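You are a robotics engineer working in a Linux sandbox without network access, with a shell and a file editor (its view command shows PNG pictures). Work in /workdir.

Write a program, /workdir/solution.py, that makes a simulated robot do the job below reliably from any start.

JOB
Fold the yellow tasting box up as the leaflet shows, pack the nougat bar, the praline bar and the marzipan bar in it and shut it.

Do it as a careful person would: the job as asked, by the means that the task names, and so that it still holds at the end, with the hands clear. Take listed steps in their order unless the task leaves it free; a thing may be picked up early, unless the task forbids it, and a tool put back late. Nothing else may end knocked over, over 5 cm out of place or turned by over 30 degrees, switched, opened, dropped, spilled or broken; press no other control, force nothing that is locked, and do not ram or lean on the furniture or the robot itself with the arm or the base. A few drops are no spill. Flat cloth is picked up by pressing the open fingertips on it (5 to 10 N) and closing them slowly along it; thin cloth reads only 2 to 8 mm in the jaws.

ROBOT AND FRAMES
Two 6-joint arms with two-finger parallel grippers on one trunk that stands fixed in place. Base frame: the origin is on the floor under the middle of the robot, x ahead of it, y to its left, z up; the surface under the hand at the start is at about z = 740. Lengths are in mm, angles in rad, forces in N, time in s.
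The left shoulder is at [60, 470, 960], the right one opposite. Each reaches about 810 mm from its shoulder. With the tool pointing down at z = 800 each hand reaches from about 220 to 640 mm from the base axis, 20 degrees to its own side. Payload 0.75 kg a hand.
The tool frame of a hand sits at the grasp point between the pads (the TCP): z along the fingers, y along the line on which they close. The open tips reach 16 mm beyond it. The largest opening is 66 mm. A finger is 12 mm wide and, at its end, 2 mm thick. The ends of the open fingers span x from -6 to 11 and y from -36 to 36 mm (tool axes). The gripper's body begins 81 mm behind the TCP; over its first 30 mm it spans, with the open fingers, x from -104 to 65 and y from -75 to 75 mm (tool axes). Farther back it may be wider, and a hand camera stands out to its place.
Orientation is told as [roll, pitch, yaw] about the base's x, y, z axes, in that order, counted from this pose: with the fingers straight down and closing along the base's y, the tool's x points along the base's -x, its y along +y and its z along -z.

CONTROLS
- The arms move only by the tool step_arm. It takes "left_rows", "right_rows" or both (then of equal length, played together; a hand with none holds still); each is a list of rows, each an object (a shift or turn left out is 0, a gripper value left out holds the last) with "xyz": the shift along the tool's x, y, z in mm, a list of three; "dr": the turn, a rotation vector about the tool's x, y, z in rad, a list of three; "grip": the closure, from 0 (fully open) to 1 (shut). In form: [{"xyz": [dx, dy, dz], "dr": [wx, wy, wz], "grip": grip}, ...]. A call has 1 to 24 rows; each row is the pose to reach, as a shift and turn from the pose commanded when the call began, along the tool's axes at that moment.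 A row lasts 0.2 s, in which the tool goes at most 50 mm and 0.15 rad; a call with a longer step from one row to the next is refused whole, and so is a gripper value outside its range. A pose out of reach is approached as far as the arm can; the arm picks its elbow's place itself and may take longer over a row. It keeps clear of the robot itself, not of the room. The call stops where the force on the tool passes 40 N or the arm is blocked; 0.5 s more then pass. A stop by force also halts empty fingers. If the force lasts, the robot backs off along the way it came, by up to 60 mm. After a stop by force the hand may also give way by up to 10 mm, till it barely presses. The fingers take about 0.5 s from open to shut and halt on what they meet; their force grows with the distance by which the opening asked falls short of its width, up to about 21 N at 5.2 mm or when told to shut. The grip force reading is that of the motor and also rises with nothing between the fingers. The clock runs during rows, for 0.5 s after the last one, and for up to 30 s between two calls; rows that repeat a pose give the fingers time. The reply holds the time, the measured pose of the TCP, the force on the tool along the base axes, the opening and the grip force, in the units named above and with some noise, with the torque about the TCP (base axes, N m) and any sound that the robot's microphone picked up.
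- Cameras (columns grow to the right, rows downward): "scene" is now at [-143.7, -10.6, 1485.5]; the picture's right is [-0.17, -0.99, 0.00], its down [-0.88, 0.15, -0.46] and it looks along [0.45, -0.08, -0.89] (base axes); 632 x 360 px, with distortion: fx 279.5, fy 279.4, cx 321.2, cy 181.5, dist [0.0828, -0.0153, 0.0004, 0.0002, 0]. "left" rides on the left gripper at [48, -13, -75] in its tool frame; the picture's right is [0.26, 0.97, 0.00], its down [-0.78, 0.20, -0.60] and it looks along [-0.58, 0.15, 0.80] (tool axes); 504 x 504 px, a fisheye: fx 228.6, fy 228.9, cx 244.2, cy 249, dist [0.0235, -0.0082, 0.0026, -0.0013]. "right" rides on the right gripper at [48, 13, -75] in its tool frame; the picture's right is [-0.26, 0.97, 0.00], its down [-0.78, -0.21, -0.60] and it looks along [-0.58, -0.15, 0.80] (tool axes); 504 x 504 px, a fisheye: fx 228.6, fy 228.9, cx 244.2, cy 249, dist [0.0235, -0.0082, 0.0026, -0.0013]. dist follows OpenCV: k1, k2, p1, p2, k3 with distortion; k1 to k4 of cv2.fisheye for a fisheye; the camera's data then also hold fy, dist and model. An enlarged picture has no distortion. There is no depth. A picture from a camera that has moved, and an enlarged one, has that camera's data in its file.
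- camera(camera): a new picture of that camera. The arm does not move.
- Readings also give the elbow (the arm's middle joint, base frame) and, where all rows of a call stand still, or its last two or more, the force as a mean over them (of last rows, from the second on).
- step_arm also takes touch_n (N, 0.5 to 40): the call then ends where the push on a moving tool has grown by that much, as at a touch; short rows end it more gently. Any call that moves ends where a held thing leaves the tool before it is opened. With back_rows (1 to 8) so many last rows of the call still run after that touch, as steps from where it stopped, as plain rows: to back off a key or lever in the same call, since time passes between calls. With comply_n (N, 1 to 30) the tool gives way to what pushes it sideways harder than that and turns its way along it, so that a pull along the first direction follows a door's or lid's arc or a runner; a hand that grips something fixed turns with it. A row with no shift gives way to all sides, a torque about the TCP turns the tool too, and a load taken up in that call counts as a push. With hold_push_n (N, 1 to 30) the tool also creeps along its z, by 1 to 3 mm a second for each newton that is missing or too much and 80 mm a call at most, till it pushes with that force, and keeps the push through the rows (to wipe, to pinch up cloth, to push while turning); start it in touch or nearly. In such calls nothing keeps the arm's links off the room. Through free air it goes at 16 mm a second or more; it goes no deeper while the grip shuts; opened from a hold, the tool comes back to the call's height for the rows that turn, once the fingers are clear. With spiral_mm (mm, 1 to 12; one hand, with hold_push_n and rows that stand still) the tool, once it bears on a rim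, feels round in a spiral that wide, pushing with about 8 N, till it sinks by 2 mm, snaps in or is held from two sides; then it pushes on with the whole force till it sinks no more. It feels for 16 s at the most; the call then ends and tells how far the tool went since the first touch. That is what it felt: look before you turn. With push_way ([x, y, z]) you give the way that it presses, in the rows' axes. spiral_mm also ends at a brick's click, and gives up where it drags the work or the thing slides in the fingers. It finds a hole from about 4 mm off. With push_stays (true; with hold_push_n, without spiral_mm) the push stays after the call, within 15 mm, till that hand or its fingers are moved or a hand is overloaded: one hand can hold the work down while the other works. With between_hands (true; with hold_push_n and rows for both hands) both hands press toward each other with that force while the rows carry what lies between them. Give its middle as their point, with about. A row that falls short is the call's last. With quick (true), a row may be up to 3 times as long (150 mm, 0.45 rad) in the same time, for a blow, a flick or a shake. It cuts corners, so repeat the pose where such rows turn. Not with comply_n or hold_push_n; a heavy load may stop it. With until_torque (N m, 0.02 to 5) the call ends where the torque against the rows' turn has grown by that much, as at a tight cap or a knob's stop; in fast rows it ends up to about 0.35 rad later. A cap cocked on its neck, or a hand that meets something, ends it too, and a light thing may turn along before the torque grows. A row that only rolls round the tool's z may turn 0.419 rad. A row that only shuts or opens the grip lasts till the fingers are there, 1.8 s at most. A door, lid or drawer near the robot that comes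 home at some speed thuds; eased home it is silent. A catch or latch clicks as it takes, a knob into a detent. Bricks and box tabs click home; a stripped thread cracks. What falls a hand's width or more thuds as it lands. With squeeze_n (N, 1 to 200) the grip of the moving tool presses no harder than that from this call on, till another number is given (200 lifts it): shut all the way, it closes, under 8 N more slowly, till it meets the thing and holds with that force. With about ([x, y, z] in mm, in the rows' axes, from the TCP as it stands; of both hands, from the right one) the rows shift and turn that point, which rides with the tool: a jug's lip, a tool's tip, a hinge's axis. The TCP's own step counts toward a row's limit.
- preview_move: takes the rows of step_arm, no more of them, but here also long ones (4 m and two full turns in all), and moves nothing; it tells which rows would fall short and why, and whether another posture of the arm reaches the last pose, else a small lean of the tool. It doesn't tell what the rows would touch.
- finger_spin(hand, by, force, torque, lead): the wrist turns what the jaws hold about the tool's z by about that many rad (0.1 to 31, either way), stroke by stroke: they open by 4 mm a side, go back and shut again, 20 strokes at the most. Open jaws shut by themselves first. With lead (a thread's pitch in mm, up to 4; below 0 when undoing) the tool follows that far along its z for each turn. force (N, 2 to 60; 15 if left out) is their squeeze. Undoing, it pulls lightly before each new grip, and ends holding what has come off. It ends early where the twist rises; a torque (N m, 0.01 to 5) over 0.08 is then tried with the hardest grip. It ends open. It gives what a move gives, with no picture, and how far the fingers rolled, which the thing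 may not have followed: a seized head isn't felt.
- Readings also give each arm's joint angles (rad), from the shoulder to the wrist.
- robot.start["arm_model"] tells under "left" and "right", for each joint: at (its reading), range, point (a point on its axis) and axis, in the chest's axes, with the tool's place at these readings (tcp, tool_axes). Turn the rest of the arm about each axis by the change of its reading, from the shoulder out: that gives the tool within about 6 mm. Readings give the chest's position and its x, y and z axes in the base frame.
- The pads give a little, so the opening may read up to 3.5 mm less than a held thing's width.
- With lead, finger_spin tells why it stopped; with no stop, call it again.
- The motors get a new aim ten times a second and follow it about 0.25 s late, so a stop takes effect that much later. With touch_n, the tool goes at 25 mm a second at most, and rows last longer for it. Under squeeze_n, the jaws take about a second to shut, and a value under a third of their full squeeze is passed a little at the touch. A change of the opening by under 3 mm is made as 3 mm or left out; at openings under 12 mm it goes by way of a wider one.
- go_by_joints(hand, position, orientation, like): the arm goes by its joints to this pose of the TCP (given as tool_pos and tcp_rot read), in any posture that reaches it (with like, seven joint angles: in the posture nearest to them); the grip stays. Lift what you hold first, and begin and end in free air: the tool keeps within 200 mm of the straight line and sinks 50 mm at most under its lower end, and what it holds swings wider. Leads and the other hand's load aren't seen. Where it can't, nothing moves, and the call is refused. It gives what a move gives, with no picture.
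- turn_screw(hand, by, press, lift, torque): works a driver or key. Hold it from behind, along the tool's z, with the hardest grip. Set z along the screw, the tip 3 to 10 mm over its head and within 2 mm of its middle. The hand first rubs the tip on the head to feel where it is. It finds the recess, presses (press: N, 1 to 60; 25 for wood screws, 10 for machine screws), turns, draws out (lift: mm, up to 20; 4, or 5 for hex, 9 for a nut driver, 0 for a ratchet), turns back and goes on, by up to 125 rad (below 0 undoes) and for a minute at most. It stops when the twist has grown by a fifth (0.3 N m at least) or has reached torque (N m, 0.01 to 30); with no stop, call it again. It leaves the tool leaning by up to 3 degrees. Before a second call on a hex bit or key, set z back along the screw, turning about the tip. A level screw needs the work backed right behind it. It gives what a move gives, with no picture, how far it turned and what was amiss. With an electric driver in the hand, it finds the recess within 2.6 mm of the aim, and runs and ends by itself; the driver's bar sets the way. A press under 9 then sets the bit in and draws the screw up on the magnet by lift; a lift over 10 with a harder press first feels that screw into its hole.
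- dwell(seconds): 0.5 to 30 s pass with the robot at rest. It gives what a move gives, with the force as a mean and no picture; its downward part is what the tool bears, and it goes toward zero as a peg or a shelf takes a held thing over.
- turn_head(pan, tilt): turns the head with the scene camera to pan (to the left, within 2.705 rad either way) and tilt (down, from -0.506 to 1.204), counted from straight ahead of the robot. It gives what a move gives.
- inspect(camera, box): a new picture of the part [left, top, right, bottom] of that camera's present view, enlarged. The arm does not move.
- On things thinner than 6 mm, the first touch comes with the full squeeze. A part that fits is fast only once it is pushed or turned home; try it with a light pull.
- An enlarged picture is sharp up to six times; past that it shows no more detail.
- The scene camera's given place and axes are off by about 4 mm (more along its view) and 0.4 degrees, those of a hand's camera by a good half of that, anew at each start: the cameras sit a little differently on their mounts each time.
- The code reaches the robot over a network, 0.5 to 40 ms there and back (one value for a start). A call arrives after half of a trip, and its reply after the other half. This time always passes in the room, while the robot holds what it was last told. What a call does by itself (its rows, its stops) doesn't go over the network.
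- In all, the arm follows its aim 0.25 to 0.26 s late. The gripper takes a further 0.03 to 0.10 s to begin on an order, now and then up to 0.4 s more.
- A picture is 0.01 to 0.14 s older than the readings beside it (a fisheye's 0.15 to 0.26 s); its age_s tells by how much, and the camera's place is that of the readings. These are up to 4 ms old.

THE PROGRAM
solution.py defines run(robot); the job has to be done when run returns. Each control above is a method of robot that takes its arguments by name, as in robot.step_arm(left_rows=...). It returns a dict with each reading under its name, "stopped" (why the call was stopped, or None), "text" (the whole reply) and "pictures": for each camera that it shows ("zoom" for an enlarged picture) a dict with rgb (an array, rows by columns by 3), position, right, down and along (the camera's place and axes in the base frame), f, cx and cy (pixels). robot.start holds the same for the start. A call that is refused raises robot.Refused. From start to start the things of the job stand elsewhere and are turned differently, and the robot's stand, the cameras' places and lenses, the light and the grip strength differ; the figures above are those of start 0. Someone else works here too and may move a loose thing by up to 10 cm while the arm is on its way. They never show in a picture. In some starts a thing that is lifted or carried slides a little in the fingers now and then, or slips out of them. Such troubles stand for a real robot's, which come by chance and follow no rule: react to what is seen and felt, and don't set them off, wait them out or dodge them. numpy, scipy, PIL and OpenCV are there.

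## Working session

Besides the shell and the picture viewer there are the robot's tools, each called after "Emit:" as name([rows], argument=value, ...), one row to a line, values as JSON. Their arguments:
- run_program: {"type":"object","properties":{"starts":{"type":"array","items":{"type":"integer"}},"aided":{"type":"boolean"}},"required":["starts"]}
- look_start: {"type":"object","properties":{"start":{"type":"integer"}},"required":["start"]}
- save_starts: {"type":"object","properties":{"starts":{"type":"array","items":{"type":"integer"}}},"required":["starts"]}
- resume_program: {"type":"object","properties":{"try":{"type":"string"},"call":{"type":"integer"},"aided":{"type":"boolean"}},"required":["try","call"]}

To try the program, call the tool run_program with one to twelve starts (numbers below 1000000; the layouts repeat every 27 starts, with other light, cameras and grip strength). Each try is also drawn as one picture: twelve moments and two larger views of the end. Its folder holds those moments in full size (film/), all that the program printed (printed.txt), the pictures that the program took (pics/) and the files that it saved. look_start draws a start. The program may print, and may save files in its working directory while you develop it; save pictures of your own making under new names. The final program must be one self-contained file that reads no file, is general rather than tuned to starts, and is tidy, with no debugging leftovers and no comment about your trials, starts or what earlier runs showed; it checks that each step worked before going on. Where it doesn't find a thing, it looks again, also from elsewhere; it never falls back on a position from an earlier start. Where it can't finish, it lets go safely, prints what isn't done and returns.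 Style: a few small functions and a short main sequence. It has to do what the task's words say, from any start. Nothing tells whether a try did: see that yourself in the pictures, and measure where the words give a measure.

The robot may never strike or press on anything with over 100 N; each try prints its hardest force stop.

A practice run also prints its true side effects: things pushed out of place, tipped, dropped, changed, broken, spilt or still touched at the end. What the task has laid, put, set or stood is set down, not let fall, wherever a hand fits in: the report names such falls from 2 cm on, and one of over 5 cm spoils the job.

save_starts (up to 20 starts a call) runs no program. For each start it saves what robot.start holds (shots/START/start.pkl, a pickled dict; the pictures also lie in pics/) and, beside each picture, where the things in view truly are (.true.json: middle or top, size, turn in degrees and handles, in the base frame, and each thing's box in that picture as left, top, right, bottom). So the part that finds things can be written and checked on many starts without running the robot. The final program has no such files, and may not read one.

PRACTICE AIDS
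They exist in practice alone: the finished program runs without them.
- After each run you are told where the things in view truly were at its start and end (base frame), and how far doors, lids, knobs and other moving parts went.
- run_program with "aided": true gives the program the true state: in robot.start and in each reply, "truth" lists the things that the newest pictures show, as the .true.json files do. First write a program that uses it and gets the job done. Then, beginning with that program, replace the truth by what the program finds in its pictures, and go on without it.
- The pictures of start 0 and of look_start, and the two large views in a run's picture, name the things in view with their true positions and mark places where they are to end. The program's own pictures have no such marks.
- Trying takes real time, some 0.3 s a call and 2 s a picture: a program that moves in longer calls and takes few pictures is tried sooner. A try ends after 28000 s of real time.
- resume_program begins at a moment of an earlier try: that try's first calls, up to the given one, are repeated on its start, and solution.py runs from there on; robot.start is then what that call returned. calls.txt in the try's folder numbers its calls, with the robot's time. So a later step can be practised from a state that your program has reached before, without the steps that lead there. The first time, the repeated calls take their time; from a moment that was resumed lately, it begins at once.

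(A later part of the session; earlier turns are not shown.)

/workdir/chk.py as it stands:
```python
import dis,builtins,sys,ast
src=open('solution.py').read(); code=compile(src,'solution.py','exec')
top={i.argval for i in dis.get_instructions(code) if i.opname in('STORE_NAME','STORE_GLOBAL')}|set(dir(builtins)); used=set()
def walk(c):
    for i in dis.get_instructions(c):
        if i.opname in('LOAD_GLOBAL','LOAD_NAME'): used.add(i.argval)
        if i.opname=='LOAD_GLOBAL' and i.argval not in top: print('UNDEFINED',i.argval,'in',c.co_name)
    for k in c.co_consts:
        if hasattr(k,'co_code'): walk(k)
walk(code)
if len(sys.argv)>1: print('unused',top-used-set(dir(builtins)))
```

```bash
cd /workdir && cp -r src src_126 && grep -E "PRINT|EXC" runs/126_*/log.txt | head -40; cat src/*.py > solution.py; python3 chk.py x; python3 mock.py | tail -5; wc -l solution.py; grep -n -i -E "truth|aided|start [0-9]|trial|debug|TODO|earlier run" solution.py
```

```text
runs/126_start173/log.txt:#496 PRINT put_in: the nougat bar has been moved [('put_in', 1419), ('pick', 1362), ('come_over', 1334)]
unused {'run'}
The box is folded, packed and shut.
1599 solution.py
```

```bash
cd /workdir && cat src/a_head.py src/b_arm.py src/c_see.py
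```

```text
"""Fold the tasting box, pack the three bars and shut it, with two soft-jointed arms."""
import re
from contextlib import suppress
from itertools import product
from types import SimpleNamespace

import cv2
import numpy as np
from scipy.optimize import least_squares
from scipy.spatial.transform import Rotation

# Lengths are in mm. Poses are 4 x 4 matrices. A hand's frame has the tool's axes and its
# origin between the fingertips.
X, Y, Z = np.eye(3)
TABLE = 740.0
ON_CARD = TABLE + 4.5  # the height of a leaning hand whose fingertips press on the flat blank
TIP = np.array([3.3, 0.0, 15.2])  # from the TCP


class Trouble(Exception):
    """Something did not work."""


def require(condition, complaint):
    if not condition:
        raise Trouble(complaint)


# ---------------------------------------------------------------- geometry

def unit(v):
    return np.asarray(v, float) / np.linalg.norm(v)


def shift(*v):
    m = np.eye(4)
    m[:3, 3] = np.ravel(v)
    return m


def turn(vector, about=(0, 0, 0)):
    """The turn by a rotation vector about a point."""
    m = np.eye(4)
    m[:3, :3] = cv2.Rodrigues(np.asarray(vector, float))[0]
    m[:3, 3] = about - m[:3, :3] @ about
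    return m


def spin(axis, degrees, about=(0, 0, 0)):
    return turn(unit(axis) * np.radians(degrees), about)


def inv(m):
    return np.linalg.inv(m)


def rotvec(m):
    return Rotation.from_matrix(m[:3, :3]).as_rotvec()


def apply(m, points):
    return np.asarray(points, float) @ m[:3, :3].T + m[:3, 3]


def between(a, b, t):
    m = turn(rotvec(b @ inv(a)) * t) @ a
    m[:3, 3] = a[:3, 3] + t * (b[:3, 3] - a[:3, 3])
    return m


def hand_pose(point, along, across, part=(0, 0, 0)):
    """The hand pose with its fingers along `along`, its y near `across` and `part` at `point`."""
    z = unit(along)
    x = unit(np.cross(across, z))
    m = shift(point)
    m[:3, :3] = np.column_stack([x, np.cross(z, x), z])
    return m @ shift(-np.asarray(part, float))


def lean(tilt, heading):
    """Straight down, leant by `tilt` degrees toward `heading` degrees."""
    t, h = np.radians([tilt, heading])
    return np.array([np.sin(t) * np.cos(h), np.sin(t) * np.sin(h), -np.cos(t)])



# ---------------------------------------------------------------- arms

LOW = np.array([-3.0, -1.75, 0.30, -2.95, 0.12, -2.95])
HIGH = np.array([3.0, 1.17, 3.05, 2.95, 2.10, 2.95])
BODY = np.array([(20, 75, -90), (20, -75, -90), (-20, 75, -90), (-20, -75, -90), (62, 0, -90), (-107, 25, -97),
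                 (-107, -25, -97)])  # the outermost corners of a gripper's body
FINGER = np.array([(x * s, y, z) for x, thick, z in ((6, 2, 0), (30, 36, -56), (30, 60, -86)) for y in (0, thick)
                   for s in (1, -1)])  # the corners of a finger, from its pad outward
STIFFNESS = np.array([43, 265, 227, 10, 37, 10]) * 1e3  # N mm a radian
# How far the command has to lead each joint against its friction, going forward and going back.
FRICTION = np.array([[3, 1, 3, 3, 2, 3], [-3, -38, -10, -3, -8, -3]]) * 1e-3
TRIM = np.array([60, 25, 20, 100, 40, 50]) * 1e-3  # the most that is added to make up for a lag


def links(side, q):
    """The frames of the six joints and of the hand; side is 1 on the right, -1 on the left."""
    steps = (shift(60, -470 * side, 960) @ turn(Z * side * q[0]), turn(Y * q[1]),
             shift(60, 0, 300) @ turn(Y * q[2]), shift(0, 0, 300) @ turn(Z * side * q[3]),
             turn(Y * q[4]), turn(Z * side * q[5]), shift(200 * Z + TIP))
    frames = [steps[0]]
    for step in steps[1:]:
        frames.append(frames[-1] @ step)
    return frames


def joint_axes(side, q):
    """The direction of each joint's axis and a point on it."""
    frames = links(side, q)[:6]
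    return (np.array([m[:3, :3] @ a for m, a in zip(frames, (Z * side, Y, Y, Z * side, Y, Z * side))]),
            np.array([m[:3, 3] for m in frames]))


def jacobian(side, q, point):
    axes, pivots = joint_axes(side, q)
    return np.cross(axes, point - pivots).T


def solve(side, pose):
    """The joint angles for a hand pose, with the elbow up and the wrist bent forward."""
    w = apply(pose, -200 * Z - TIP) - [60, -470 * side, 960]
    upper, crook = np.hypot(60, 300), np.arctan2(60, 300)
    d = min(np.linalg.norm(w), upper + 299.9)
    waist = np.arctan2(w[1], w[0])
    shoulder = (np.arctan2(np.hypot(w[0], w[1]), w[2]) - crook
                - np.arccos((upper ** 2 + d ** 2 - 300 ** 2) / (2 * upper * d)))
    elbow = np.pi + crook - np.arccos((upper ** 2 + 300 ** 2 - d ** 2) / (600 * upper))
    m = inv(turn(Z * waist) @ turn(Y * (shoulder + elbow))) @ pose
    return np.array([side * waist, shoulder, elbow, side * np.arctan2(m[1, 2], m[0, 2]),
                     np.arccos(np.clip(m[2, 2], -1, 1)), side * np.arctan2(m[2, 1], -m[2, 0])])


def leeway(q):
    """How far the joints are from the nearest of their limits."""
    return min((q - LOW).min(), (HIGH - q).min())


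def within_reach(joints):
    """Whether postures leave room for corrections: no joint is near a limit and the elbow stays bent."""
    return leeway(joints) > 0.08 and joints[:, 2].min() > 0.7


def headroom(pose):
    """How far the gripper's body is above the table."""
    return apply(pose, BODY)[:, 2].min() - TABLE


def short_steps(rows):
    """The hands' commands row by row after the first, with rows put in where a step is too long."""
    result = []
    for old, new in zip(rows, rows[1:]):
        pairs = [(a, b, gap) for (a, _), (b, gap) in zip(old, new)]
        count = 1 + int(max(max(np.linalg.norm(b[:3, 3] - a[:3, 3]) / 46, np.linalg.norm(rotvec(b @ inv(a))) / 0.145)
                            for a, b, _ in pairs))
        result += [[(between(a, b, (i + 1) / count), gap) for a, b, gap in pairs] for i in range(count)]
    return result


class Arm:
    """One arm. Goals are true hand poses; `error` is the joints' true angle less their reading.

    A path is a list of (joint goal, strain, opening); the strain is the extra command that makes
    the soft joints push with a force.
    """

    def __init__(self, rig, name):
        self.rig, self.name, self.side = rig, name, 1 if name == "right" else -1
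        self.error, self.opening, self.friction = np.zeros(6), self.gap(), FRICTION.copy()
        self.take_readings()

    def take_readings(self):
        """At the start and after a stop the robot's command is about the one that keeps the hand where it is."""
        self.goal, self.lead, self.strain = self.read_joints(), self.friction.mean(0), np.zeros(6)
        self.command, self.unsure = links(self.side, self.goal + self.lead)[-1], True

    def set_command(self):
        """Tells the robot outright the command from which the rows are counted."""
        angles = Rotation.from_matrix(self.command[:3, :3] * [-1, 1, -1]).as_euler("xyz")
        self.rig.call("go_by_joints", hand=self.name, position=apply(self.command, -TIP).tolist(),
                      orientation=angles.tolist(), like=list(self.rig.reply[self.name + "_joint angles"]))
        self.unsure = False

    def read_pose(self):
        reply = self.rig.reply
        m = shift(reply[self.name + "_tool_pos"])
        m[:3, :3] = Rotation.from_euler("xyz", reply[self.name + "_tcp_rot"]).as_matrix() * [-1, 1, -1]
        return m @ shift(TIP)

    def read_joints(self):
        return solve(self.side, self.read_pose())

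    def pose(self):
        """Where the hand is."""
        return links(self.side, self.read_joints() + self.error)[-1]

    def aim(self):
        """Where the hand was last sent."""
        return links(self.side, self.goal + self.error)[-1]

    def lag(self):
        return np.linalg.norm((self.aim() - self.pose())[:3, 3])

    def gap(self):
        return self.rig.reply[self.name + "_finger_gap"]

    def line(self, poses, speed=80, forces=(0, 0, 0), part=(0, 0, 0), gaps=None, trim=0):
        """The path along straight lines through the poses, `part` pushing with a force at each."""
        path, a, start, opening = [], self.aim(), self.strain, self.opening
        gaps = np.broadcast_to(opening if gaps is None else gaps, len(poses))
        for b, force, gap in zip(poses, np.broadcast_to(forces, (len(poses), 3)), gaps):
            end = force @ jacobian(self.side, solve(self.side, b), apply(b, part)) / STIFFNESS + trim
            length = np.linalg.norm(b[:3, 3] - a[:3, 3]) + 250 * np.abs(end - start).max()
            count = int(max(length / (0.2 * speed), np.linalg.norm(rotvec(b @ inv(a))) / min(0.13, speed / 600))) + 1
            for t in np.arange(1, count + 1) / count:
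                path.append((solve(self.side, between(a, b, t)) - self.error, start + t * (end - start),
                             opening + t * (gap - opening)))
            a, start, opening = b, end, gap
        return path

    def swing(self, pose, gap=None):
        """The path on which the fingertips go straight to the pose and the wrist's joints turn evenly."""
        first, last = self.goal + self.error, solve(self.side, pose)
        a, b = self.aim()[:3, 3], pose[:3, 3]
        count = int(max(np.linalg.norm(b - a) / 40, np.abs(last - first)[3:].max() / 0.13)) + 1
        joints = np.linspace(first, last, count + 1)
        for q, point in zip(joints[:-1], np.linspace(a, b, count + 1)):
            for _ in range(4):
                tip = links(self.side, q)[-1][:3, 3]
                j = jacobian(self.side, q, tip)[:, :3]
                q[:3] += np.linalg.solve(j.T @ j + 400 * np.eye(3), j.T @ (point - tip))
        return [(q - self.error, np.zeros(6), self.opening if gap is None else gap) for q in joints[1:]]

    def commands(self, path):
        """The poses and openings to command for a path, each joint led by its friction."""
        if (min(leeway(row[0]) for row in path) < min(0, leeway(self.goal) - 0.01)
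                or min(headroom(links(self.side, row[0] + self.error)[-1]) for row in path) < 5):
            raise Trouble(f"the {self.name} hand cannot reach there")
        track = []
        for q, strain, self.opening in path:
            step = q + strain - self.goal - self.strain
            share = np.clip(np.abs(step) / 0.002, 0, 1)
            self.lead += share * (np.where(step > 0, *self.friction) - self.lead)
            self.goal, self.strain = q, strain
            track.append((links(self.side, q + strain + self.lead)[-1], self.opening))
        return track

    def move(self, *poses, speed=80, forces=(0, 0, 0), part=(0, 0, 0), gaps=None, **options):
        self.rig.play({self: self.line(poses, speed, forces, part, gaps)}, **options)

    def track(self, poses, forces=(0, 0, 0), gaps=None):
        """Goes through the poses one by one and pushes the harder the more the hand lags."""
        trim, gaps = np.zeros(6), np.broadcast_to(self.opening if gaps is None else gaps, len(poses))
        for pose, force, gap in zip(poses, np.broadcast_to(forces, (len(poses), 3)), gaps):
            self.rig.play({self: self.line([pose], 50, force, gaps=gap, trim=trim)})
            trim = np.clip(trim + 0.65 * (self.goal - self.read_joints()), -TRIM, TRIM)

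    def settle(self):
        """Makes up for what the free hand still lacks of its goal."""
        for _ in range(3):
            if self.lag() < 2:
                break
            self.lead += np.clip(self.goal - self.read_joints(), -0.02, 0.02)
            self.jaws(self.opening, rows=1)

    def rise(self, height=90):
        """Eases off and lifts the hand straight up to a height over the table."""
        here = self.aim()
        self.move(here, shift(0, 0, max(0, TABLE + height - here[2, 3])) @ here, speed=120)

    def press(self, force, depth=0):
        """Pushes where the hand is, or so much lower; a stop by force only means that less will do."""
        here = self.aim()
        try:
            self.move(shift(-depth * Z) @ here, forces=force, speed=40, rest=1)
        except Trouble:
            self.move(shift(-0.6 * depth * Z) @ here, forces=0.6 * force, speed=40)

    def feel_card(self):
        """The height at which the fingertips press on flat card corrects the camera's distance from them."""
        self.mount[:3, 3] *= 1 + 0.005 * np.clip(self.pose()[2, 3] - ON_CARD, -6, 6)

    def travel(self, pose, gap=None, **options):
        self.rig.play({self: self.swing(pose, gap)}, **options)

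    def jaws(self, gap, rows=3, **options):
        self.rig.play({self: [(self.goal, self.strain, gap)] * rows}, **options)


class Rig:
    """The robot with its latest readings."""

    def __init__(self, robot):
        self.robot, self.reply, self.clicks = robot, robot.start, 0
        self.box, self.place = None, None  # the box and where it is meant to stand
        self.scene, self.lift = None, 0.0  # the scene camera's data and how much higher it is than told
        self.arms = self.left, self.right = Arm(self, "left"), Arm(self, "right")

    def other(self, arm):
        return self.left if arm is self.right else self.right

    def call(self, control, **arguments):
        try:
            reply = getattr(self.robot, control)(**arguments)
        except self.robot.Refused as why:
            raise Trouble(f"{control} was refused: {why}") from why
        if "left_tool_pos" in reply:
            self.reply = reply
        self.clicks += " ".join(re.findall("heard:.*", reply["text"])).count("click")
        return reply

    def feel_friction(self):
        """Rocks all joints a little, to learn how far they lag."""
        middles = {arm: arm.goal for arm in self.arms}
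        for turn_number in range(7):
            back = turn_number % 2
            self.play({arm: [(q + (0.5 - back) * 0.02 * k, np.zeros(6), arm.opening) for k in (1, 2, 2)]
                       for arm, q in middles.items()})
            for arm in middles:
                arm.friction[back] += 0.35 * (arm.goal - arm.read_joints()) * [0, 1, 1, 0, 1, 0]

    def send(self, arms, steps, options):
        rows = {}
        for arm, track in zip(arms, zip(*steps)):
            moves = [(shift(TIP) @ inv(arm.command) @ m @ shift(-TIP), gap) for m, gap in track]
            rows[arm.name + "_rows"] = [dict(xyz=m[:3, 3].tolist(), dr=rotvec(m).tolist(),
                                             grip=float(np.clip(1 - gap / 66, 0, 1))) for m, gap in moves]
        reply = self.call("step_arm", **rows, **options)
        for arm, (command, _) in zip(arms, steps[-1]):
            arm.command = command
        return reply

    def play(self, paths, rest=0, **options):
        """Runs paths, one for each arm given, side by side, and rests for so many rows."""
        arms, count = list(paths), max(len(path) for path in paths.values()) + rest
        steps = list(zip(*[arm.commands(path + path[-1:] * (count - len(path))) for arm, path in paths.items()]))
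        while steps:
            steps = short_steps([[(arm.command, 0) for arm in arms]] + steps)
            reply = self.send(arms, steps[:24], options)
            slipped = re.search(r"row (\d+).*left the tool", reply["stopped"] or "")
            short = max(map(float, re.findall(r"short by ([\d.]+) mm", reply["text"])), default=0)
            if slipped:
                idle = [arm for arm in self.arms if arm not in arms]
                steps, arms = [step + [(arm.command, arm.opening) for arm in idle] for step in steps], arms + idle
                for arm in arms:
                    arm.command, arm.unsure = links(arm.side, arm.read_joints() + arm.friction.mean(0))[-1], True
            elif reply["stopped"] or short > 3:
                for arm in self.arms if reply["stopped"] else arms:
                    arm.take_readings()
                raise Trouble(f"a move fell short: {reply['stopped'] or 'out of reach'}")
            steps = steps[max(int(slipped[1]) - 1, 1) if slipped else 24:]

# ---------------------------------------------------------------- pictures

def camera_pose(picture):
    m = shift(picture["position"])
    m[:3, :3] = np.column_stack([picture["right"], picture["down"], picture["along"]])
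    u, _, v = np.linalg.svd(m[:3, :3])
    m[:3, :3] = u @ v
    return m


def project(picture, points):
    """The pixels of points given in the camera's frame."""
    r = np.hypot(points[..., 0], points[..., 1]) + 1e-9
    k = picture.get("dist", [0, 0, 0, 0])
    if picture.get("model") == "fisheye":
        t = np.arctan2(r, points[..., 2])
        t = t * (1 + k[0] * t ** 2 + k[1] * t ** 4 + k[2] * t ** 6 + k[3] * t ** 8)
    else:
        t = r / np.maximum(points[..., 2], 1e-3)
        t = t * (1 + k[0] * t ** 2 + k[1] * t ** 4)
    return np.stack([picture["cx"] + picture["f"] * t / r * points[..., 0],
                     picture["cy"] + picture.get("fy", picture["f"]) * t / r * points[..., 1]], -1)


def sample(image, pixels):
    pixels = pixels.astype(np.float32)
    return cv2.remap(image, pixels[..., 0], pixels[..., 1], cv2.INTER_LINEAR)


def widen(mask, width):
    return cv2.dilate(np.uint8(mask), np.ones((width, width))) > 0


def fill_gaps(mask, width):
    return cv2.morphologyEx(np.uint8(mask), cv2.MORPH_CLOSE, np.ones((width, width))) > 0


def peaks(strength, offsets, width):
    """For each row, the offset and height of the best peak, near ones being preferred."""
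    k = np.argmax(strength * np.exp(-(offsets / width) ** 2 / 2), 1).clip(1, len(offsets) - 2)
    a, b, c = (strength[np.arange(len(k)), k + i] for i in (-1, 0, 1))
    return offsets[k] + (offsets[1] - offsets[0]) / 2 * np.clip((a - c) / (a - 2 * b + c - 1e-6), -1, 1), b


def robust_step(jacobian, misses, weights, scale, prior, drift):
    """Least squares that discount outliers; `prior` holds the step to -`drift`."""
    step = np.zeros(jacobian.shape[1])
    for slack in (3, 2, 1, 1, 1):
        w = weights / (1 + ((misses - jacobian @ step) / (slack * scale)) ** 2) ** 2
        step = np.linalg.solve(jacobian.T @ (jacobian * w[:, None]) + prior, jacobian.T @ (w * misses) - prior @ drift)
    return step


def finger_outline(gap):
    """Points along the fingertips' outline as the hand's camera sees it, their directions and insides."""
    edges = (((4.7, 0, 0), (-4.7, 0, 0), 0.15), ((4.7, 2.2, 0), (11.1, 14.9, -30), 0.08),
             ((-4.7, 0, 0), (-14.4, 2.55, -30), 0.08))
    points, tangents, insides = [], [], []
    for side in (1, -1):
        for a, b, margin in edges:
            a, b, c = ((np.array(p) + [0, gap / 2, 0]) * [1, side, 1] for p in (a, b, (0, 3, -10)))
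            for t in np.linspace(margin, 1 - margin, 12):
                points.append(a + t * (b - a))
                tangents.append(unit(b - a))
                insides.append(c)
    return np.array(points), np.array(tangents), np.array(insides)


def outward(picture, points, tangents, insides):
    """The pixels of edge points and the unit normals that point away from their insides."""
    pixels = project(picture, points)
    d = project(picture, points + 0.1 * tangents) - pixels
    normals = d[:, ::-1] * [1, -1] / (np.linalg.norm(d, axis=1, keepdims=True) + 1e-9)
    return pixels, normals * np.sign(((pixels - project(picture, insides)) * normals).sum(1, keepdims=True))


def find_mount(picture, mount, gap):
    """The camera's place on its hand, corrected by where it sees the open fingertips."""
    light = cv2.GaussianBlur(np.log(picture["rgb"].mean(2, dtype=np.float32) + 20), (0, 0), 0.7)
    points, tangents, insides = finger_outline(gap)
    for reach in (25, 20, 12, 6, 3, 2, 2):
        view = inv(mount)
        pixels, normals = outward(picture, apply(view, points), tangents @ view[:3, :3].T, apply(view, insides))
        offsets = np.arange(-reach - 0.5, reach + 0.6, 0.5)
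        profile = sample(light, pixels[:, None] + offsets[:, None] * normals[:, None])
        misses, height = peaks(profile[:, 2:] - profile[:, :-2], offsets[1:-1], reach)
        jacobian = np.stack([((project(picture, apply(view, points - 0.1 * e)) - pixels) * normals).sum(1) * 10
                             for e in np.eye(3)], 1)
        step = robust_step(jacobian, misses, 1.0 * (height > 0.08), max(reach / 4, 0.6), np.eye(3) * 0.01, np.zeros(3))
        mount = shift(step) @ mount
    return mount
```

```bash
cd /workdir && cat src/d_box.py src/e_find.py
```

```text
# ---------------------------------------------------------------- the box

# The box's frame lies on the table under the middle of the base, x to its right side and y to
# its lid. Each panel has its parent and its outline in the flat blank, counter-clockwise; the
# outline's last two corners are the ends of its crease.
CARD = 3.0
PANELS = {
    "base": (None, [(-81.5, -61.5), (81.5, -61.5), (81.5, 61.5), (-81.5, 61.5)]),
    "front wall": ("base", [(-82.5, -98.5), (82.5, -98.5), (82.5, -61.5), (-82.5, -61.5)]),
    "wall top": ("front wall", [(-78.5, -104.8), (78.5, -104.8), (78.5, -98.5), (-78.5, -98.5)]),
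    "inner wall": ("wall top", [(-75.5, -139.5), (-62.5, -139.5), (-61, -142.5), (-28.5, -142.5), (-27, -139.5),
                                (27, -139.5), (28.5, -142.5), (61, -142.5), (62.5, -139.5), (75.5, -139.5),
                                (78.5, -104.8), (-78.5, -104.8)]),
    "back wall": ("base", [(82.5, 99.7), (-82.5, 99.7), (-82.5, 61.5), (82.5, 61.5)]),
    "lid": ("back wall", [(77.5, 211.6), (-77.5, 211.6), (-77.5, 99.7), (77.5, 99.7)]),
    "lid flap": ("lid", [(60.5, 242), (-60.5, 242), (-72.5, 211.6), (72.5, 211.6)]),
    "right side": ("base", [(118.3, -58.3), (118.3, 59.3), (81.5, 59.3), (81.5, -58.3)]),
    "right front ear": ("right side", [(84, -104.8), (106, -104.8), (116, -85), (116, -58.3), (84, -58.3)]),
    "right back ear": ("right side", [(116, 84), (106.5, 103.5), (84, 103.5), (84, 59.3), (116, 59.3)]),
    "right lid wing": ("lid", [(84, 108.3), (89.5, 111.5), (97.5, 121), (105.8, 137.5), (105.8, 195), (76, 206.5), (76, 105.5)]),
}
PANELS.update({name.replace("right", "left"): (parent.replace("right", "left"),
                                               [(-x, y) for x, y in outline[-3::-1] + outline[:-3:-1]])
               for name, (parent, outline) in PANELS.items() if "right" in name})
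NAMES = list(PANELS)
LOCKED = {"front wall": 89, "wall top": 88, "inner wall": 91, "left side": 89, "right side": 89, "left front ear": 89,
          "right front ear": 89}
SLOTS = [[(x, -56.5), (x, -52), (x + 36.5, -52), (x + 36.5, -56.5)] for x in (-63, 26.5)]


def crease(name):
    """The middle of a panel's crease in the flat blank, and the axis about which it folds up."""
    a, b = (np.array([x, y, CARD / 2]) for x, y in PANELS[name][1][-2:])
    return (a + b) / 2, unit(b - a)


def lineage(name):
    return [name] + lineage(PANELS[name][0]) if name else []


def edge_marks():
    """Points along all outlines: their places, directions, panels, and the crease each lies on, if any."""
    marks = []
    for name, outline in [(name, outline) for name, (_, outline) in PANELS.items()] + [("base", s) for s in SLOTS]:
        corners = np.column_stack([outline, np.full(len(outline), CARD / 2)])
        joined = [n for n in NAMES[1:] if name in (n, PANELS[n][0])]
        for a, b in zip(corners, np.roll(corners, -1, 0)):
            count = int(np.linalg.norm(b - a) / 4)
            for t in (np.arange(count) + 0.5) / max(count, 1):
                p = a + t * (b - a)
                on = [n for n in joined if np.linalg.norm(np.cross(p - crease(n)[0], crease(n)[1])) < 2
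                      and abs(unit(b - a) @ crease(n)[1]) > 0.99
                      and np.linalg.norm(p - crease(n)[0]) < np.linalg.norm(crease(n)[0][:2] - PANELS[n][1][-1]) + 2]
                marks.append((p, unit(b - a), NAMES.index(name), NAMES.index(on[0]) if on else 0))
    return [np.array(column) for column in zip(*marks)]


MARKS = edge_marks()
MOVES = np.array([[n in lineage(name) for n in NAMES[1:]] for name in NAMES])


class Box:
    """The box's pose and the angle of each crease in degrees, as far as they are known."""

    def __init__(self, pose):
        self.pose, self.angles = pose, dict.fromkeys(NAMES, 0.0)
        self.locked = False  # the front wall's tabs have clicked
        self.lid_down = False  # pressed on its lid, the box lifts its tray

    def frames(self):
        """For each panel, what takes its points from the flat blank to the robot's frame."""
        point, axis = crease("back wall")
        frames = {"base": self.pose @ spin(axis, -self.angles["back wall"] * self.lid_down, point)}
        for name in NAMES[1:]:
            point, axis = crease(name)
            frames[name] = frames[PANELS[name][0]] @ spin(axis, self.angles[name], point)
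        return frames

    def outlines(self):
        """All outline points in the robot's frame, and how the panel of each is turned."""
        frames = np.array(list(self.frames().values()))[MARKS[2]]
        return np.einsum("nij,nj->ni", frames[:, :3, :3], MARKS[0]) + frames[:, :3, 3], frames[:, :3, :3]

    def play(self):
        """How many degrees each crease may be off; one that has not been bent is flat."""
        return [0.01 if abs(self.angles[name]) < 1 or self.locked and name in LOCKED else 5.0 for name in NAMES[1:]]

    def way(self, *vector):
        """A direction or a force, from the box's frame to the robot's."""
        return self.pose[:3, :3] @ np.ravel(vector)

    def hands(self, along, across, part=(0, 0, 0)):
        """What gives the pose of a hand, turned like this, whose `part` is at a point of the box's frame."""
        return lambda *point: self.pose @ hand_pose(np.ravel(point), along, across, part)

    def visible_edges(self, eye):
        """The outline points of the faces turned to the eye: places, directions, insides, panels."""
        _, directions, panels, creases = MARKS
        points, turns = self.outlines()
        facing = ((eye - points) * turns[:, :, 2]).sum(1) / np.linalg.norm(eye - points, axis=1)
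        points = points + np.sign(facing)[:, None] * turns[:, :, 2] * CARD / 2
        folded = np.array(list(self.angles.values()))[creases] > 50
        seen = (np.abs(facing) > 0.12) & ((creases == 0) | (folded & (facing < 0)))
        for i, (frame, (_, outline)) in enumerate(zip(self.frames().values(), PANELS.values())):
            p, e = apply(inv(frame), points) - Z * CARD / 2, apply(inv(frame), eye) - Z * CARD / 2
            t = p[:, 2] / (p[:, 2] - e[2] + 1e-9)
            hit = p[:, :2] + t[:, None] * (e[:2] - p[:, :2])
            hull = cv2.convexHull(np.float32(outline))[:, 0]
            sides = np.roll(hull, -1, 0) - hull
            inside = ((hit[:, None, 1] - hull[:, 1]) * sides[:, 0] - (hit[:, None, 0] - hull[:, 0]) * sides[:, 1]
                      > -np.linalg.norm(sides, axis=1)).all(1)
            seen &= ~(inside & (t > 0) & (t < 1) & (panels != i))
        tangents = np.einsum("nij,nj->ni", turns, directions)
        return points[seen], tangents[seen], (points + np.cross(turns[:, :, 2], tangents))[seen], panels[seen]


class View:
    """A picture made ready for finding the edges of yellow card."""

    def __init__(self, picture, pose):
        rgb = cv2.GaussianBlur(picture["rgb"].astype(np.float32), (0, 0), 0.7)
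        self.picture, self.pose, self.rgb, self.light = picture, pose, rgb, rgb.max(2)
        yellow = np.log((rgb[..., :2].min(2) + 12) / (rgb[..., 2] + 12))
        cast = np.median(np.r_[yellow[(np.abs(yellow) < 0.4) & (self.light > 70)], 0.1])
        self.yellow = np.clip(yellow + np.clip(0.09 - cast, 0, 0.15), 0, 1.1)  # a cool cast is made up for
        self.card = self.yellow > 0.6
        # The dark hands and the bars may hide card, and its cut edges are not yellow.
        self.wrapper = np.uint8((self.light + 12 > 1.6 * (rgb.min(2) + 12)) & (self.yellow < 0.3))
        other = self.wrapper | (self.light < 0.45 * np.percentile(np.r_[self.light[self.card], 160], 70))
        edge, self.blur = (15, 4) if picture.get("model") == "fisheye" else (1, 2)
        self.hidden = ~self.card & (fill_gaps(other, edge + 20) | fill_gaps(other | self.card, edge))

    def pixels(self, points):
        return project(self.picture, apply(inv(self.pose), points))

    def shape(self, box):
        """The pixels that the box should cover."""
        shape = np.zeros(self.card.shape, np.uint8)
        for frame, (_, outline) in zip(box.frames().values(), PANELS.values()):
            corners = np.column_stack([outline, np.full(len(outline), CARD / 2)])
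            rim = np.linspace(corners, np.roll(corners, -1, 0), 8, endpoint=False, axis=1).reshape(-1, 3)
            cv2.fillPoly(shape, [np.int32(self.pixels(apply(frame, rim)).round())], 1)
        return shape > 0

    def misfit(self, box):
        """The area in which the box's shape and the yellow in the picture differ."""
        shape = self.shape(box)
        return ((shape != self.card) & widen(shape, 41) & ~self.hidden).sum()

    def agreement(self, box):
        """The share of the box's free outline that lies on edges, less the area in which its shape is wrong."""
        shape, m = self.shape(box), self.match(box, 5)
        spots, good = tuple(np.int32(m.pixels.round()).T[::-1]), m.found & (np.abs(m.misses) < 2.5)
        free = widen(~shape, 13)[spots] & (good | ~widen(self.hidden & ~fill_gaps(self.card, 15), 9)[spots])
        return good[free].sum() / (free.sum() + 1) - 1.5 * self.misfit(box) / ((shape & self.card).sum() + 1)

    def match(self, box, reach):
        """For each outline point in view, how far outside of it the card ends in the picture."""
        points, tangents, insides, panels = box.visible_edges(self.pose[:3, 3])
        view = inv(self.pose)
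        local = apply(view, points)
        pixels, normals = outward(self.picture, local, tangents @ view[:3, :3].T, apply(view, insides))
        height, width = self.light.shape
        shown = (np.abs(pixels - [width / 2, height / 2]) < [width / 2 - 4, height / 2 - 4]).all(1) & (local[:, 2] > 15)
        require(shown.any(), "the box is not in view")
        points, local, pixels, normals, panels = (a[shown] for a in (points, local, pixels, normals, panels))
        offsets = np.arange(-reach - 4, reach + 4.1, 0.5)
        line = pixels[:, None] + offsets[:, None] * normals[:, None]
        yellow, light = sample(self.yellow, line), sample(self.light, line)
        hidden = (light[:, 16:] < 0.45 * light[:, :-16]) & (light[:, 16:] < 75) & (yellow[:, 16:] < 0.25)
        hidden |= sample(self.wrapper, line[:, 16:]) > 0
        drop = (yellow[:, 7:-9] - yellow[:, 9:-7]) * (yellow[:, 4:-12] > 0.55) * ~hidden
        misses, strength = peaks(drop, offsets[8:-8], reach)
        slopes = np.stack([((project(self.picture, local + 0.1 * e) - pixels) * normals).sum(1) * 10
                           for e in view[:3, :3].T], 1)
        return SimpleNamespace(points=points, panels=panels, pixels=pixels, slopes=slopes, misses=misses,
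                               found=strength > 0.08, covered=(yellow.max(1) < 0.3) & (light.max(1) < 75))


def fit_box(view, box, arm=None, slip=4.0, bend=0.01, rise=0.01, reaches=(20, 12, 8, 5, 3, 3)):
    """Refines the box's pose and angles, and the errors of the arm that bears the camera.

    `slip` tells in mm how far the box may have slid, `rise` how far the camera's height may be off,
    and `bend` in degrees how far each crease may be off.
    """
    spread = np.r_[slip, slip, rise, np.radians(slip / 3), np.radians(np.broadcast_to(bend, len(NAMES) - 1)), [0.015] * 6]
    prior, total = np.diag(4 / spread ** 2), np.zeros(len(spread))
    for reach in reaches:
        m, frames = view.match(box, reach), box.frames()
        axes = [Z] + [frames[n][:3, :3] @ crease(n)[1] for n in NAMES[1:]]
        pivots = [box.pose[:3, 3]] + [apply(frames[n], crease(n)[0]) for n in NAMES[1:]]
        joints, points = joint_axes(arm.side, arm.read_joints() + arm.error) if arm else np.zeros((2, 6, 3))
        turns = (np.cross(np.r_[axes, -joints], m.points[:, None] - np.r_[pivots, points]) * m.slopes[:, None]).sum(2)
        turns[:, 1:-6] *= MOVES[m.panels] - box.lid_down * MOVES[NAMES.index("back wall")] * 1
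        step = robust_step(np.c_[m.slopes, turns], m.misses, 1.0 * m.found, max(reach / 3, 0.8),
                           prior * max(1, reach / 4) ** 2, total)
        total += step
        box.pose = shift(*step[:2], 0) @ turn(Z * step[3], box.pose[:3, 3]) @ box.pose
        for name, change in zip(NAMES[1:], np.degrees(step[4:-6])):
            box.angles[name] += change
        if arm:
            arm.error = arm.error + step[-6:]
        view.pose = arm.pose() @ arm.mount if arm else shift(-step[2] * Z) @ view.pose


# ---------------------------------------------------------------- finding things

MIDDLE = np.array([0, 50, 0])  # of the flat blank, in the box's frame
BAR = np.array([(x, y, z) for x in (-17.3, 17.3) for y in (-31.3, 31.3) for z in (0.7, 19.3)])  # the rounded corners
WRAPPERS = {"nougat": (-0.8, -0.42, 0), "praline": (0, -0.8, -0.62), "marzipan": (-0.45, 0, -0.16)}  # log colours


def on_table(x, y, degrees=0):
    return shift(x, y, TABLE) @ spin(Z, degrees)


def scene_view(rig, point=(450, 0, TABLE), half=640):
    """An enlarged scene picture that shows `half` mm to either side of a point."""
    local = apply(inv(camera_pose(rig.scene)), point)
    middle, size = project(rig.scene, local), np.array([1, 0.6]) * half * rig.scene["f"] / local[2]
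    picture = rig.call("inspect", camera="scene", box=[*(middle - size), *(middle + size)])["pictures"]["zoom"]
    return View(picture, shift(rig.lift * Z) @ camera_pose(picture))


def hand_view(arm):
    view = View(arm.rig.call("camera", camera=arm.name)["pictures"][arm.name], arm.pose() @ arm.mount)
    for side in 1, -1:
        corners = view.pixels(apply(arm.pose(), (FINGER + arm.gap() / 2 * Y) * [1, side, 1]))
        view.hidden |= (cv2.fillPoly(np.uint8(view.hidden), [cv2.convexHull(np.int32(corners))], 1) > 0) & ~view.card
    return view


def search_box(view, box, ranges=None):
    """Tries the box all over the table, folded as it may be, and leaves it as it fits the picture best."""
    cover = cv2.blur(np.float32(view.card + 0.4 * view.hidden), (7, 7))
    places = np.mgrid[250:680:14, -350:350:14, TABLE:TABLE + 1].reshape(3, -1).T
    shapes = [(lid_down, box.angles) for lid_down in {False, box.angles["back wall"] > 20 > box.angles["lid"]}]
    for share in (0.1, 0.25, 0.4, 0.65, 0.9) if ranges else ():
        shapes.append((False, {**box.angles, **{name: r[int(share * len(r))] for name, r in ranges.items()}}))
    last, expected, fits = box.pose, box.angles, []
    for box.lid_down, box.angles in shapes:
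        points, tries = apply(inv(box.pose), box.outlines()[0][::8]) - MIDDLE, [(1, last)]
        for yaw in range(0, 360, 8):
            scores = sample(cover, view.pixels(places[:, None] + apply(spin(Z, yaw), points))).mean(1)
            tries.append((scores.max(), shift(places[scores.argmax()]) @ spin(Z, yaw) @ shift(-MIDDLE)))
        for _, box.pose in sorted(tries, key=lambda t: -t[0])[:8]:
            fit_box(view, box, slip=20)
            doubt = 1 + 0.4 * (box.pose[:3, 0] @ last[:3, 0] < 0) + 0.3 * (box.angles is not expected)
            fits.append((view.misfit(box) * doubt, box.pose, box.lid_down, box.angles))
    _, box.pose, box.lid_down, box.angles = min(fits, key=lambda f: f[0])


def measure(view, box, ranges):
    """Tries the named creases at all the given angles and leaves them where they fit the picture best."""
    moving = MOVES[:, [NAMES.index(name) - 1 for name in ranges]].any(1)
    expected = np.array([box.angles[name] for name in ranges])

    def cost(angles):
        box.angles.update(zip(ranges, angles))
        m = view.match(box, view.blur + 1)
        own, good = moving[m.panels] & ~m.covered, m.found & (np.abs(m.misses) < view.blur)
        return (view.misfit(box) / 12 - (own & good).sum() + 0.3 * (own & ~good).sum()
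                + 0.05 * np.abs(angles - expected).sum())

    box.angles.update(zip(ranges, min(product(*ranges.values()), key=cost)))


def survey(rig, ranges=None):
    """Finds the box with the scene camera and measures the named creases. The flat blank tells the camera's height."""
    box, pose, angles = rig.box, rig.box.pose, dict(rig.box.angles)
    for demand in 0.45, 0.45, 0.15:
        points = box.outlines()[0]
        view = scene_view(rig, (points.min(0) + points.max(0)) / 2 - 15 * X, 320)
        height = view.pose[2, 3]
        fit_box(view, box, slip=10, rise=6 if max(box.angles.values()) < 1 else 0.01)
        if ranges:
            measure(view, box, ranges)
        fit_box(view, box, bend=box.play(), reaches=(12, 8, 5, 3, 3))
        if view.agreement(box) > demand:
            rig.lift += view.pose[2, 3] - height
            return
        box.pose, box.angles = pose, dict(angles)
        search_box(scene_view(rig), box, ranges)
    raise Trouble("the box is not found")


def look(arm, slip=4.0, ranges=None):
    """Corrects the hand's place against the box by the hand's own camera, and measures the named creases.

    A fit may catch on a neighbouring edge, so a poor one is begun again from a little aside.
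    """
    box, view = arm.rig.box, hand_view(arm)
    error, pose, angles = arm.error, box.pose, box.angles
    fits = [(0.45, error, pose, dict(angles))]
    if ranges:
        fit_box(view, box, arm, slip)
        measure(view, box, ranges)
    for nudge in 0 * X, -7 * Y, -7 * X, 7 * Y, 7 * X:
        arm.error, box.pose, box.angles = error, shift(nudge) @ pose, dict(angles)
        view.pose = arm.pose() @ arm.mount
        fit_box(view, box, arm, slip, box.play(), reaches=(30, 20, 12, 8, 5, 3, 3))
        fits.append((view.agreement(box) - 0.06 * nudge.any(), arm.error, box.pose, box.angles))
        if fits[-1][0] > 0.82:
            break
    agreement, arm.error, box.pose, box.angles = max(fits, key=lambda fit: fit[0])
    require(agreement > 0.45, "the box is not as it was")


def fit_bar(view, outline, rise):
    """The bar whose shape fits an outline in the picture, and by how many mm it misses it.

    `rise` tells how far in mm the camera's height may be off.
    """
    ways = np.array([(np.cos(a), np.sin(a)) for a in np.arange(16) * np.pi / 8]).T
    seen = (outline @ ways).max(0)
    scale = 50 / (seen[:8] + seen[8:]).mean()

    def pose(p):
        return shift(0, 0, p[3]) @ on_table(*p[:3])

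    def misses(p):
        return np.r_[((view.pixels(apply(pose(p), BAR)) @ ways).max(0) - seen) * scale, p[3] / rise]

    start = least_squares(lambda p: view.pixels([*p, TABLE + 10]) - outline.mean(0), view.pose[:2, 3] + 1).x
    best = min((least_squares(misses, [*start, yaw, 0]) for yaw in (0, 60, 120)), key=lambda fit: fit.cost)
    return pose(best.x), np.sqrt(best.cost / 8)


def find_bar(view, name, near=(450, 0), within=560, rise=0.1, slack=3.5):
    """The pose of a bar that the picture shows near a place, with its outline `slack` mm off at most, or None."""
    table = np.median(view.rgb[~view.hidden & (view.yellow < 0.45)], 0) + 1
    hue = np.log(view.rgb * table.mean() / table + 12)
    hue, wrapper = hue - hue.mean(2, keepdims=True), WRAPPERS[name] - np.mean(WRAPPERS[name])
    along = hue @ unit(wrapper)
    mask = fill_gaps((along > 0.3 * np.linalg.norm(wrapper)) & (along > 0.8 * np.linalg.norm(hue, axis=2)), 5)
    blobs = cv2.findContours(np.uint8(mask), cv2.RETR_EXTERNAL, cv2.CHAIN_APPROX_NONE)[0]
    fits = [fit_bar(view, blob[:, 0], rise) for blob in sorted(blobs, key=len)[-8:] if len(blob) > 40]
    fits = [(miss, pose) for pose, miss in fits if miss < slack and np.linalg.norm(pose[:2, 3] - near) < within]
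    return min(fits, key=lambda f: f[0])[1] if fits else None


def in_the_way(x, y):
    """Whether the box or the hands will pass low over a point of the table."""
    return ((abs(y) < 130) | (abs(y) < 205) & (x < 590) | (np.hypot(x - 420, y) < 225)
            | (abs(x - 385) < 45) & (y > -265) & (y < 345))


def free_spot(view, near, barred=lambda x, y: False):
    """A place on bare table for a bar, in easy reach and not far from `near`."""
    x, y, z = np.mgrid[250:750:4, -620:620:4, TABLE:TABLE + 1][..., 0]
    logs = np.log(sample(view.picture["rgb"], view.pixels(np.stack([x, y, z], -1))).astype(np.float32) + 12)
    slope = cv2.morphologyEx(cv2.blur(logs, (3, 3)), cv2.MORPH_GRADIENT, np.ones((3, 3))).mean(2)
    plain = slope < max(0.05, 3 * np.median(slope))
    patches = cv2.connectedComponents(np.uint8(plain), connectivity=4)[1]
    table = patches == np.bincount(patches[plain & (abs(y) < 400) & (x < 650)]).argmax()
    room = 4 * cv2.distanceTransform(np.pad(np.uint8(table & (barred(x, y) == 0)), 1), cv2.DIST_L2, 5)[1:-1, 1:-1]
    room[(np.hypot(x - 60, abs(y) - 470) > 550) | (near[1] * np.sign(y) < -80)] = 0
    best = np.argmax(10 * np.minimum(room, 70) - np.hypot(x - near[0], y - near[1]))
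    require(room.flat[best] > 35, "there is no room to put a bar down")
    return on_table(x.flat[best], y.flat[best])
```

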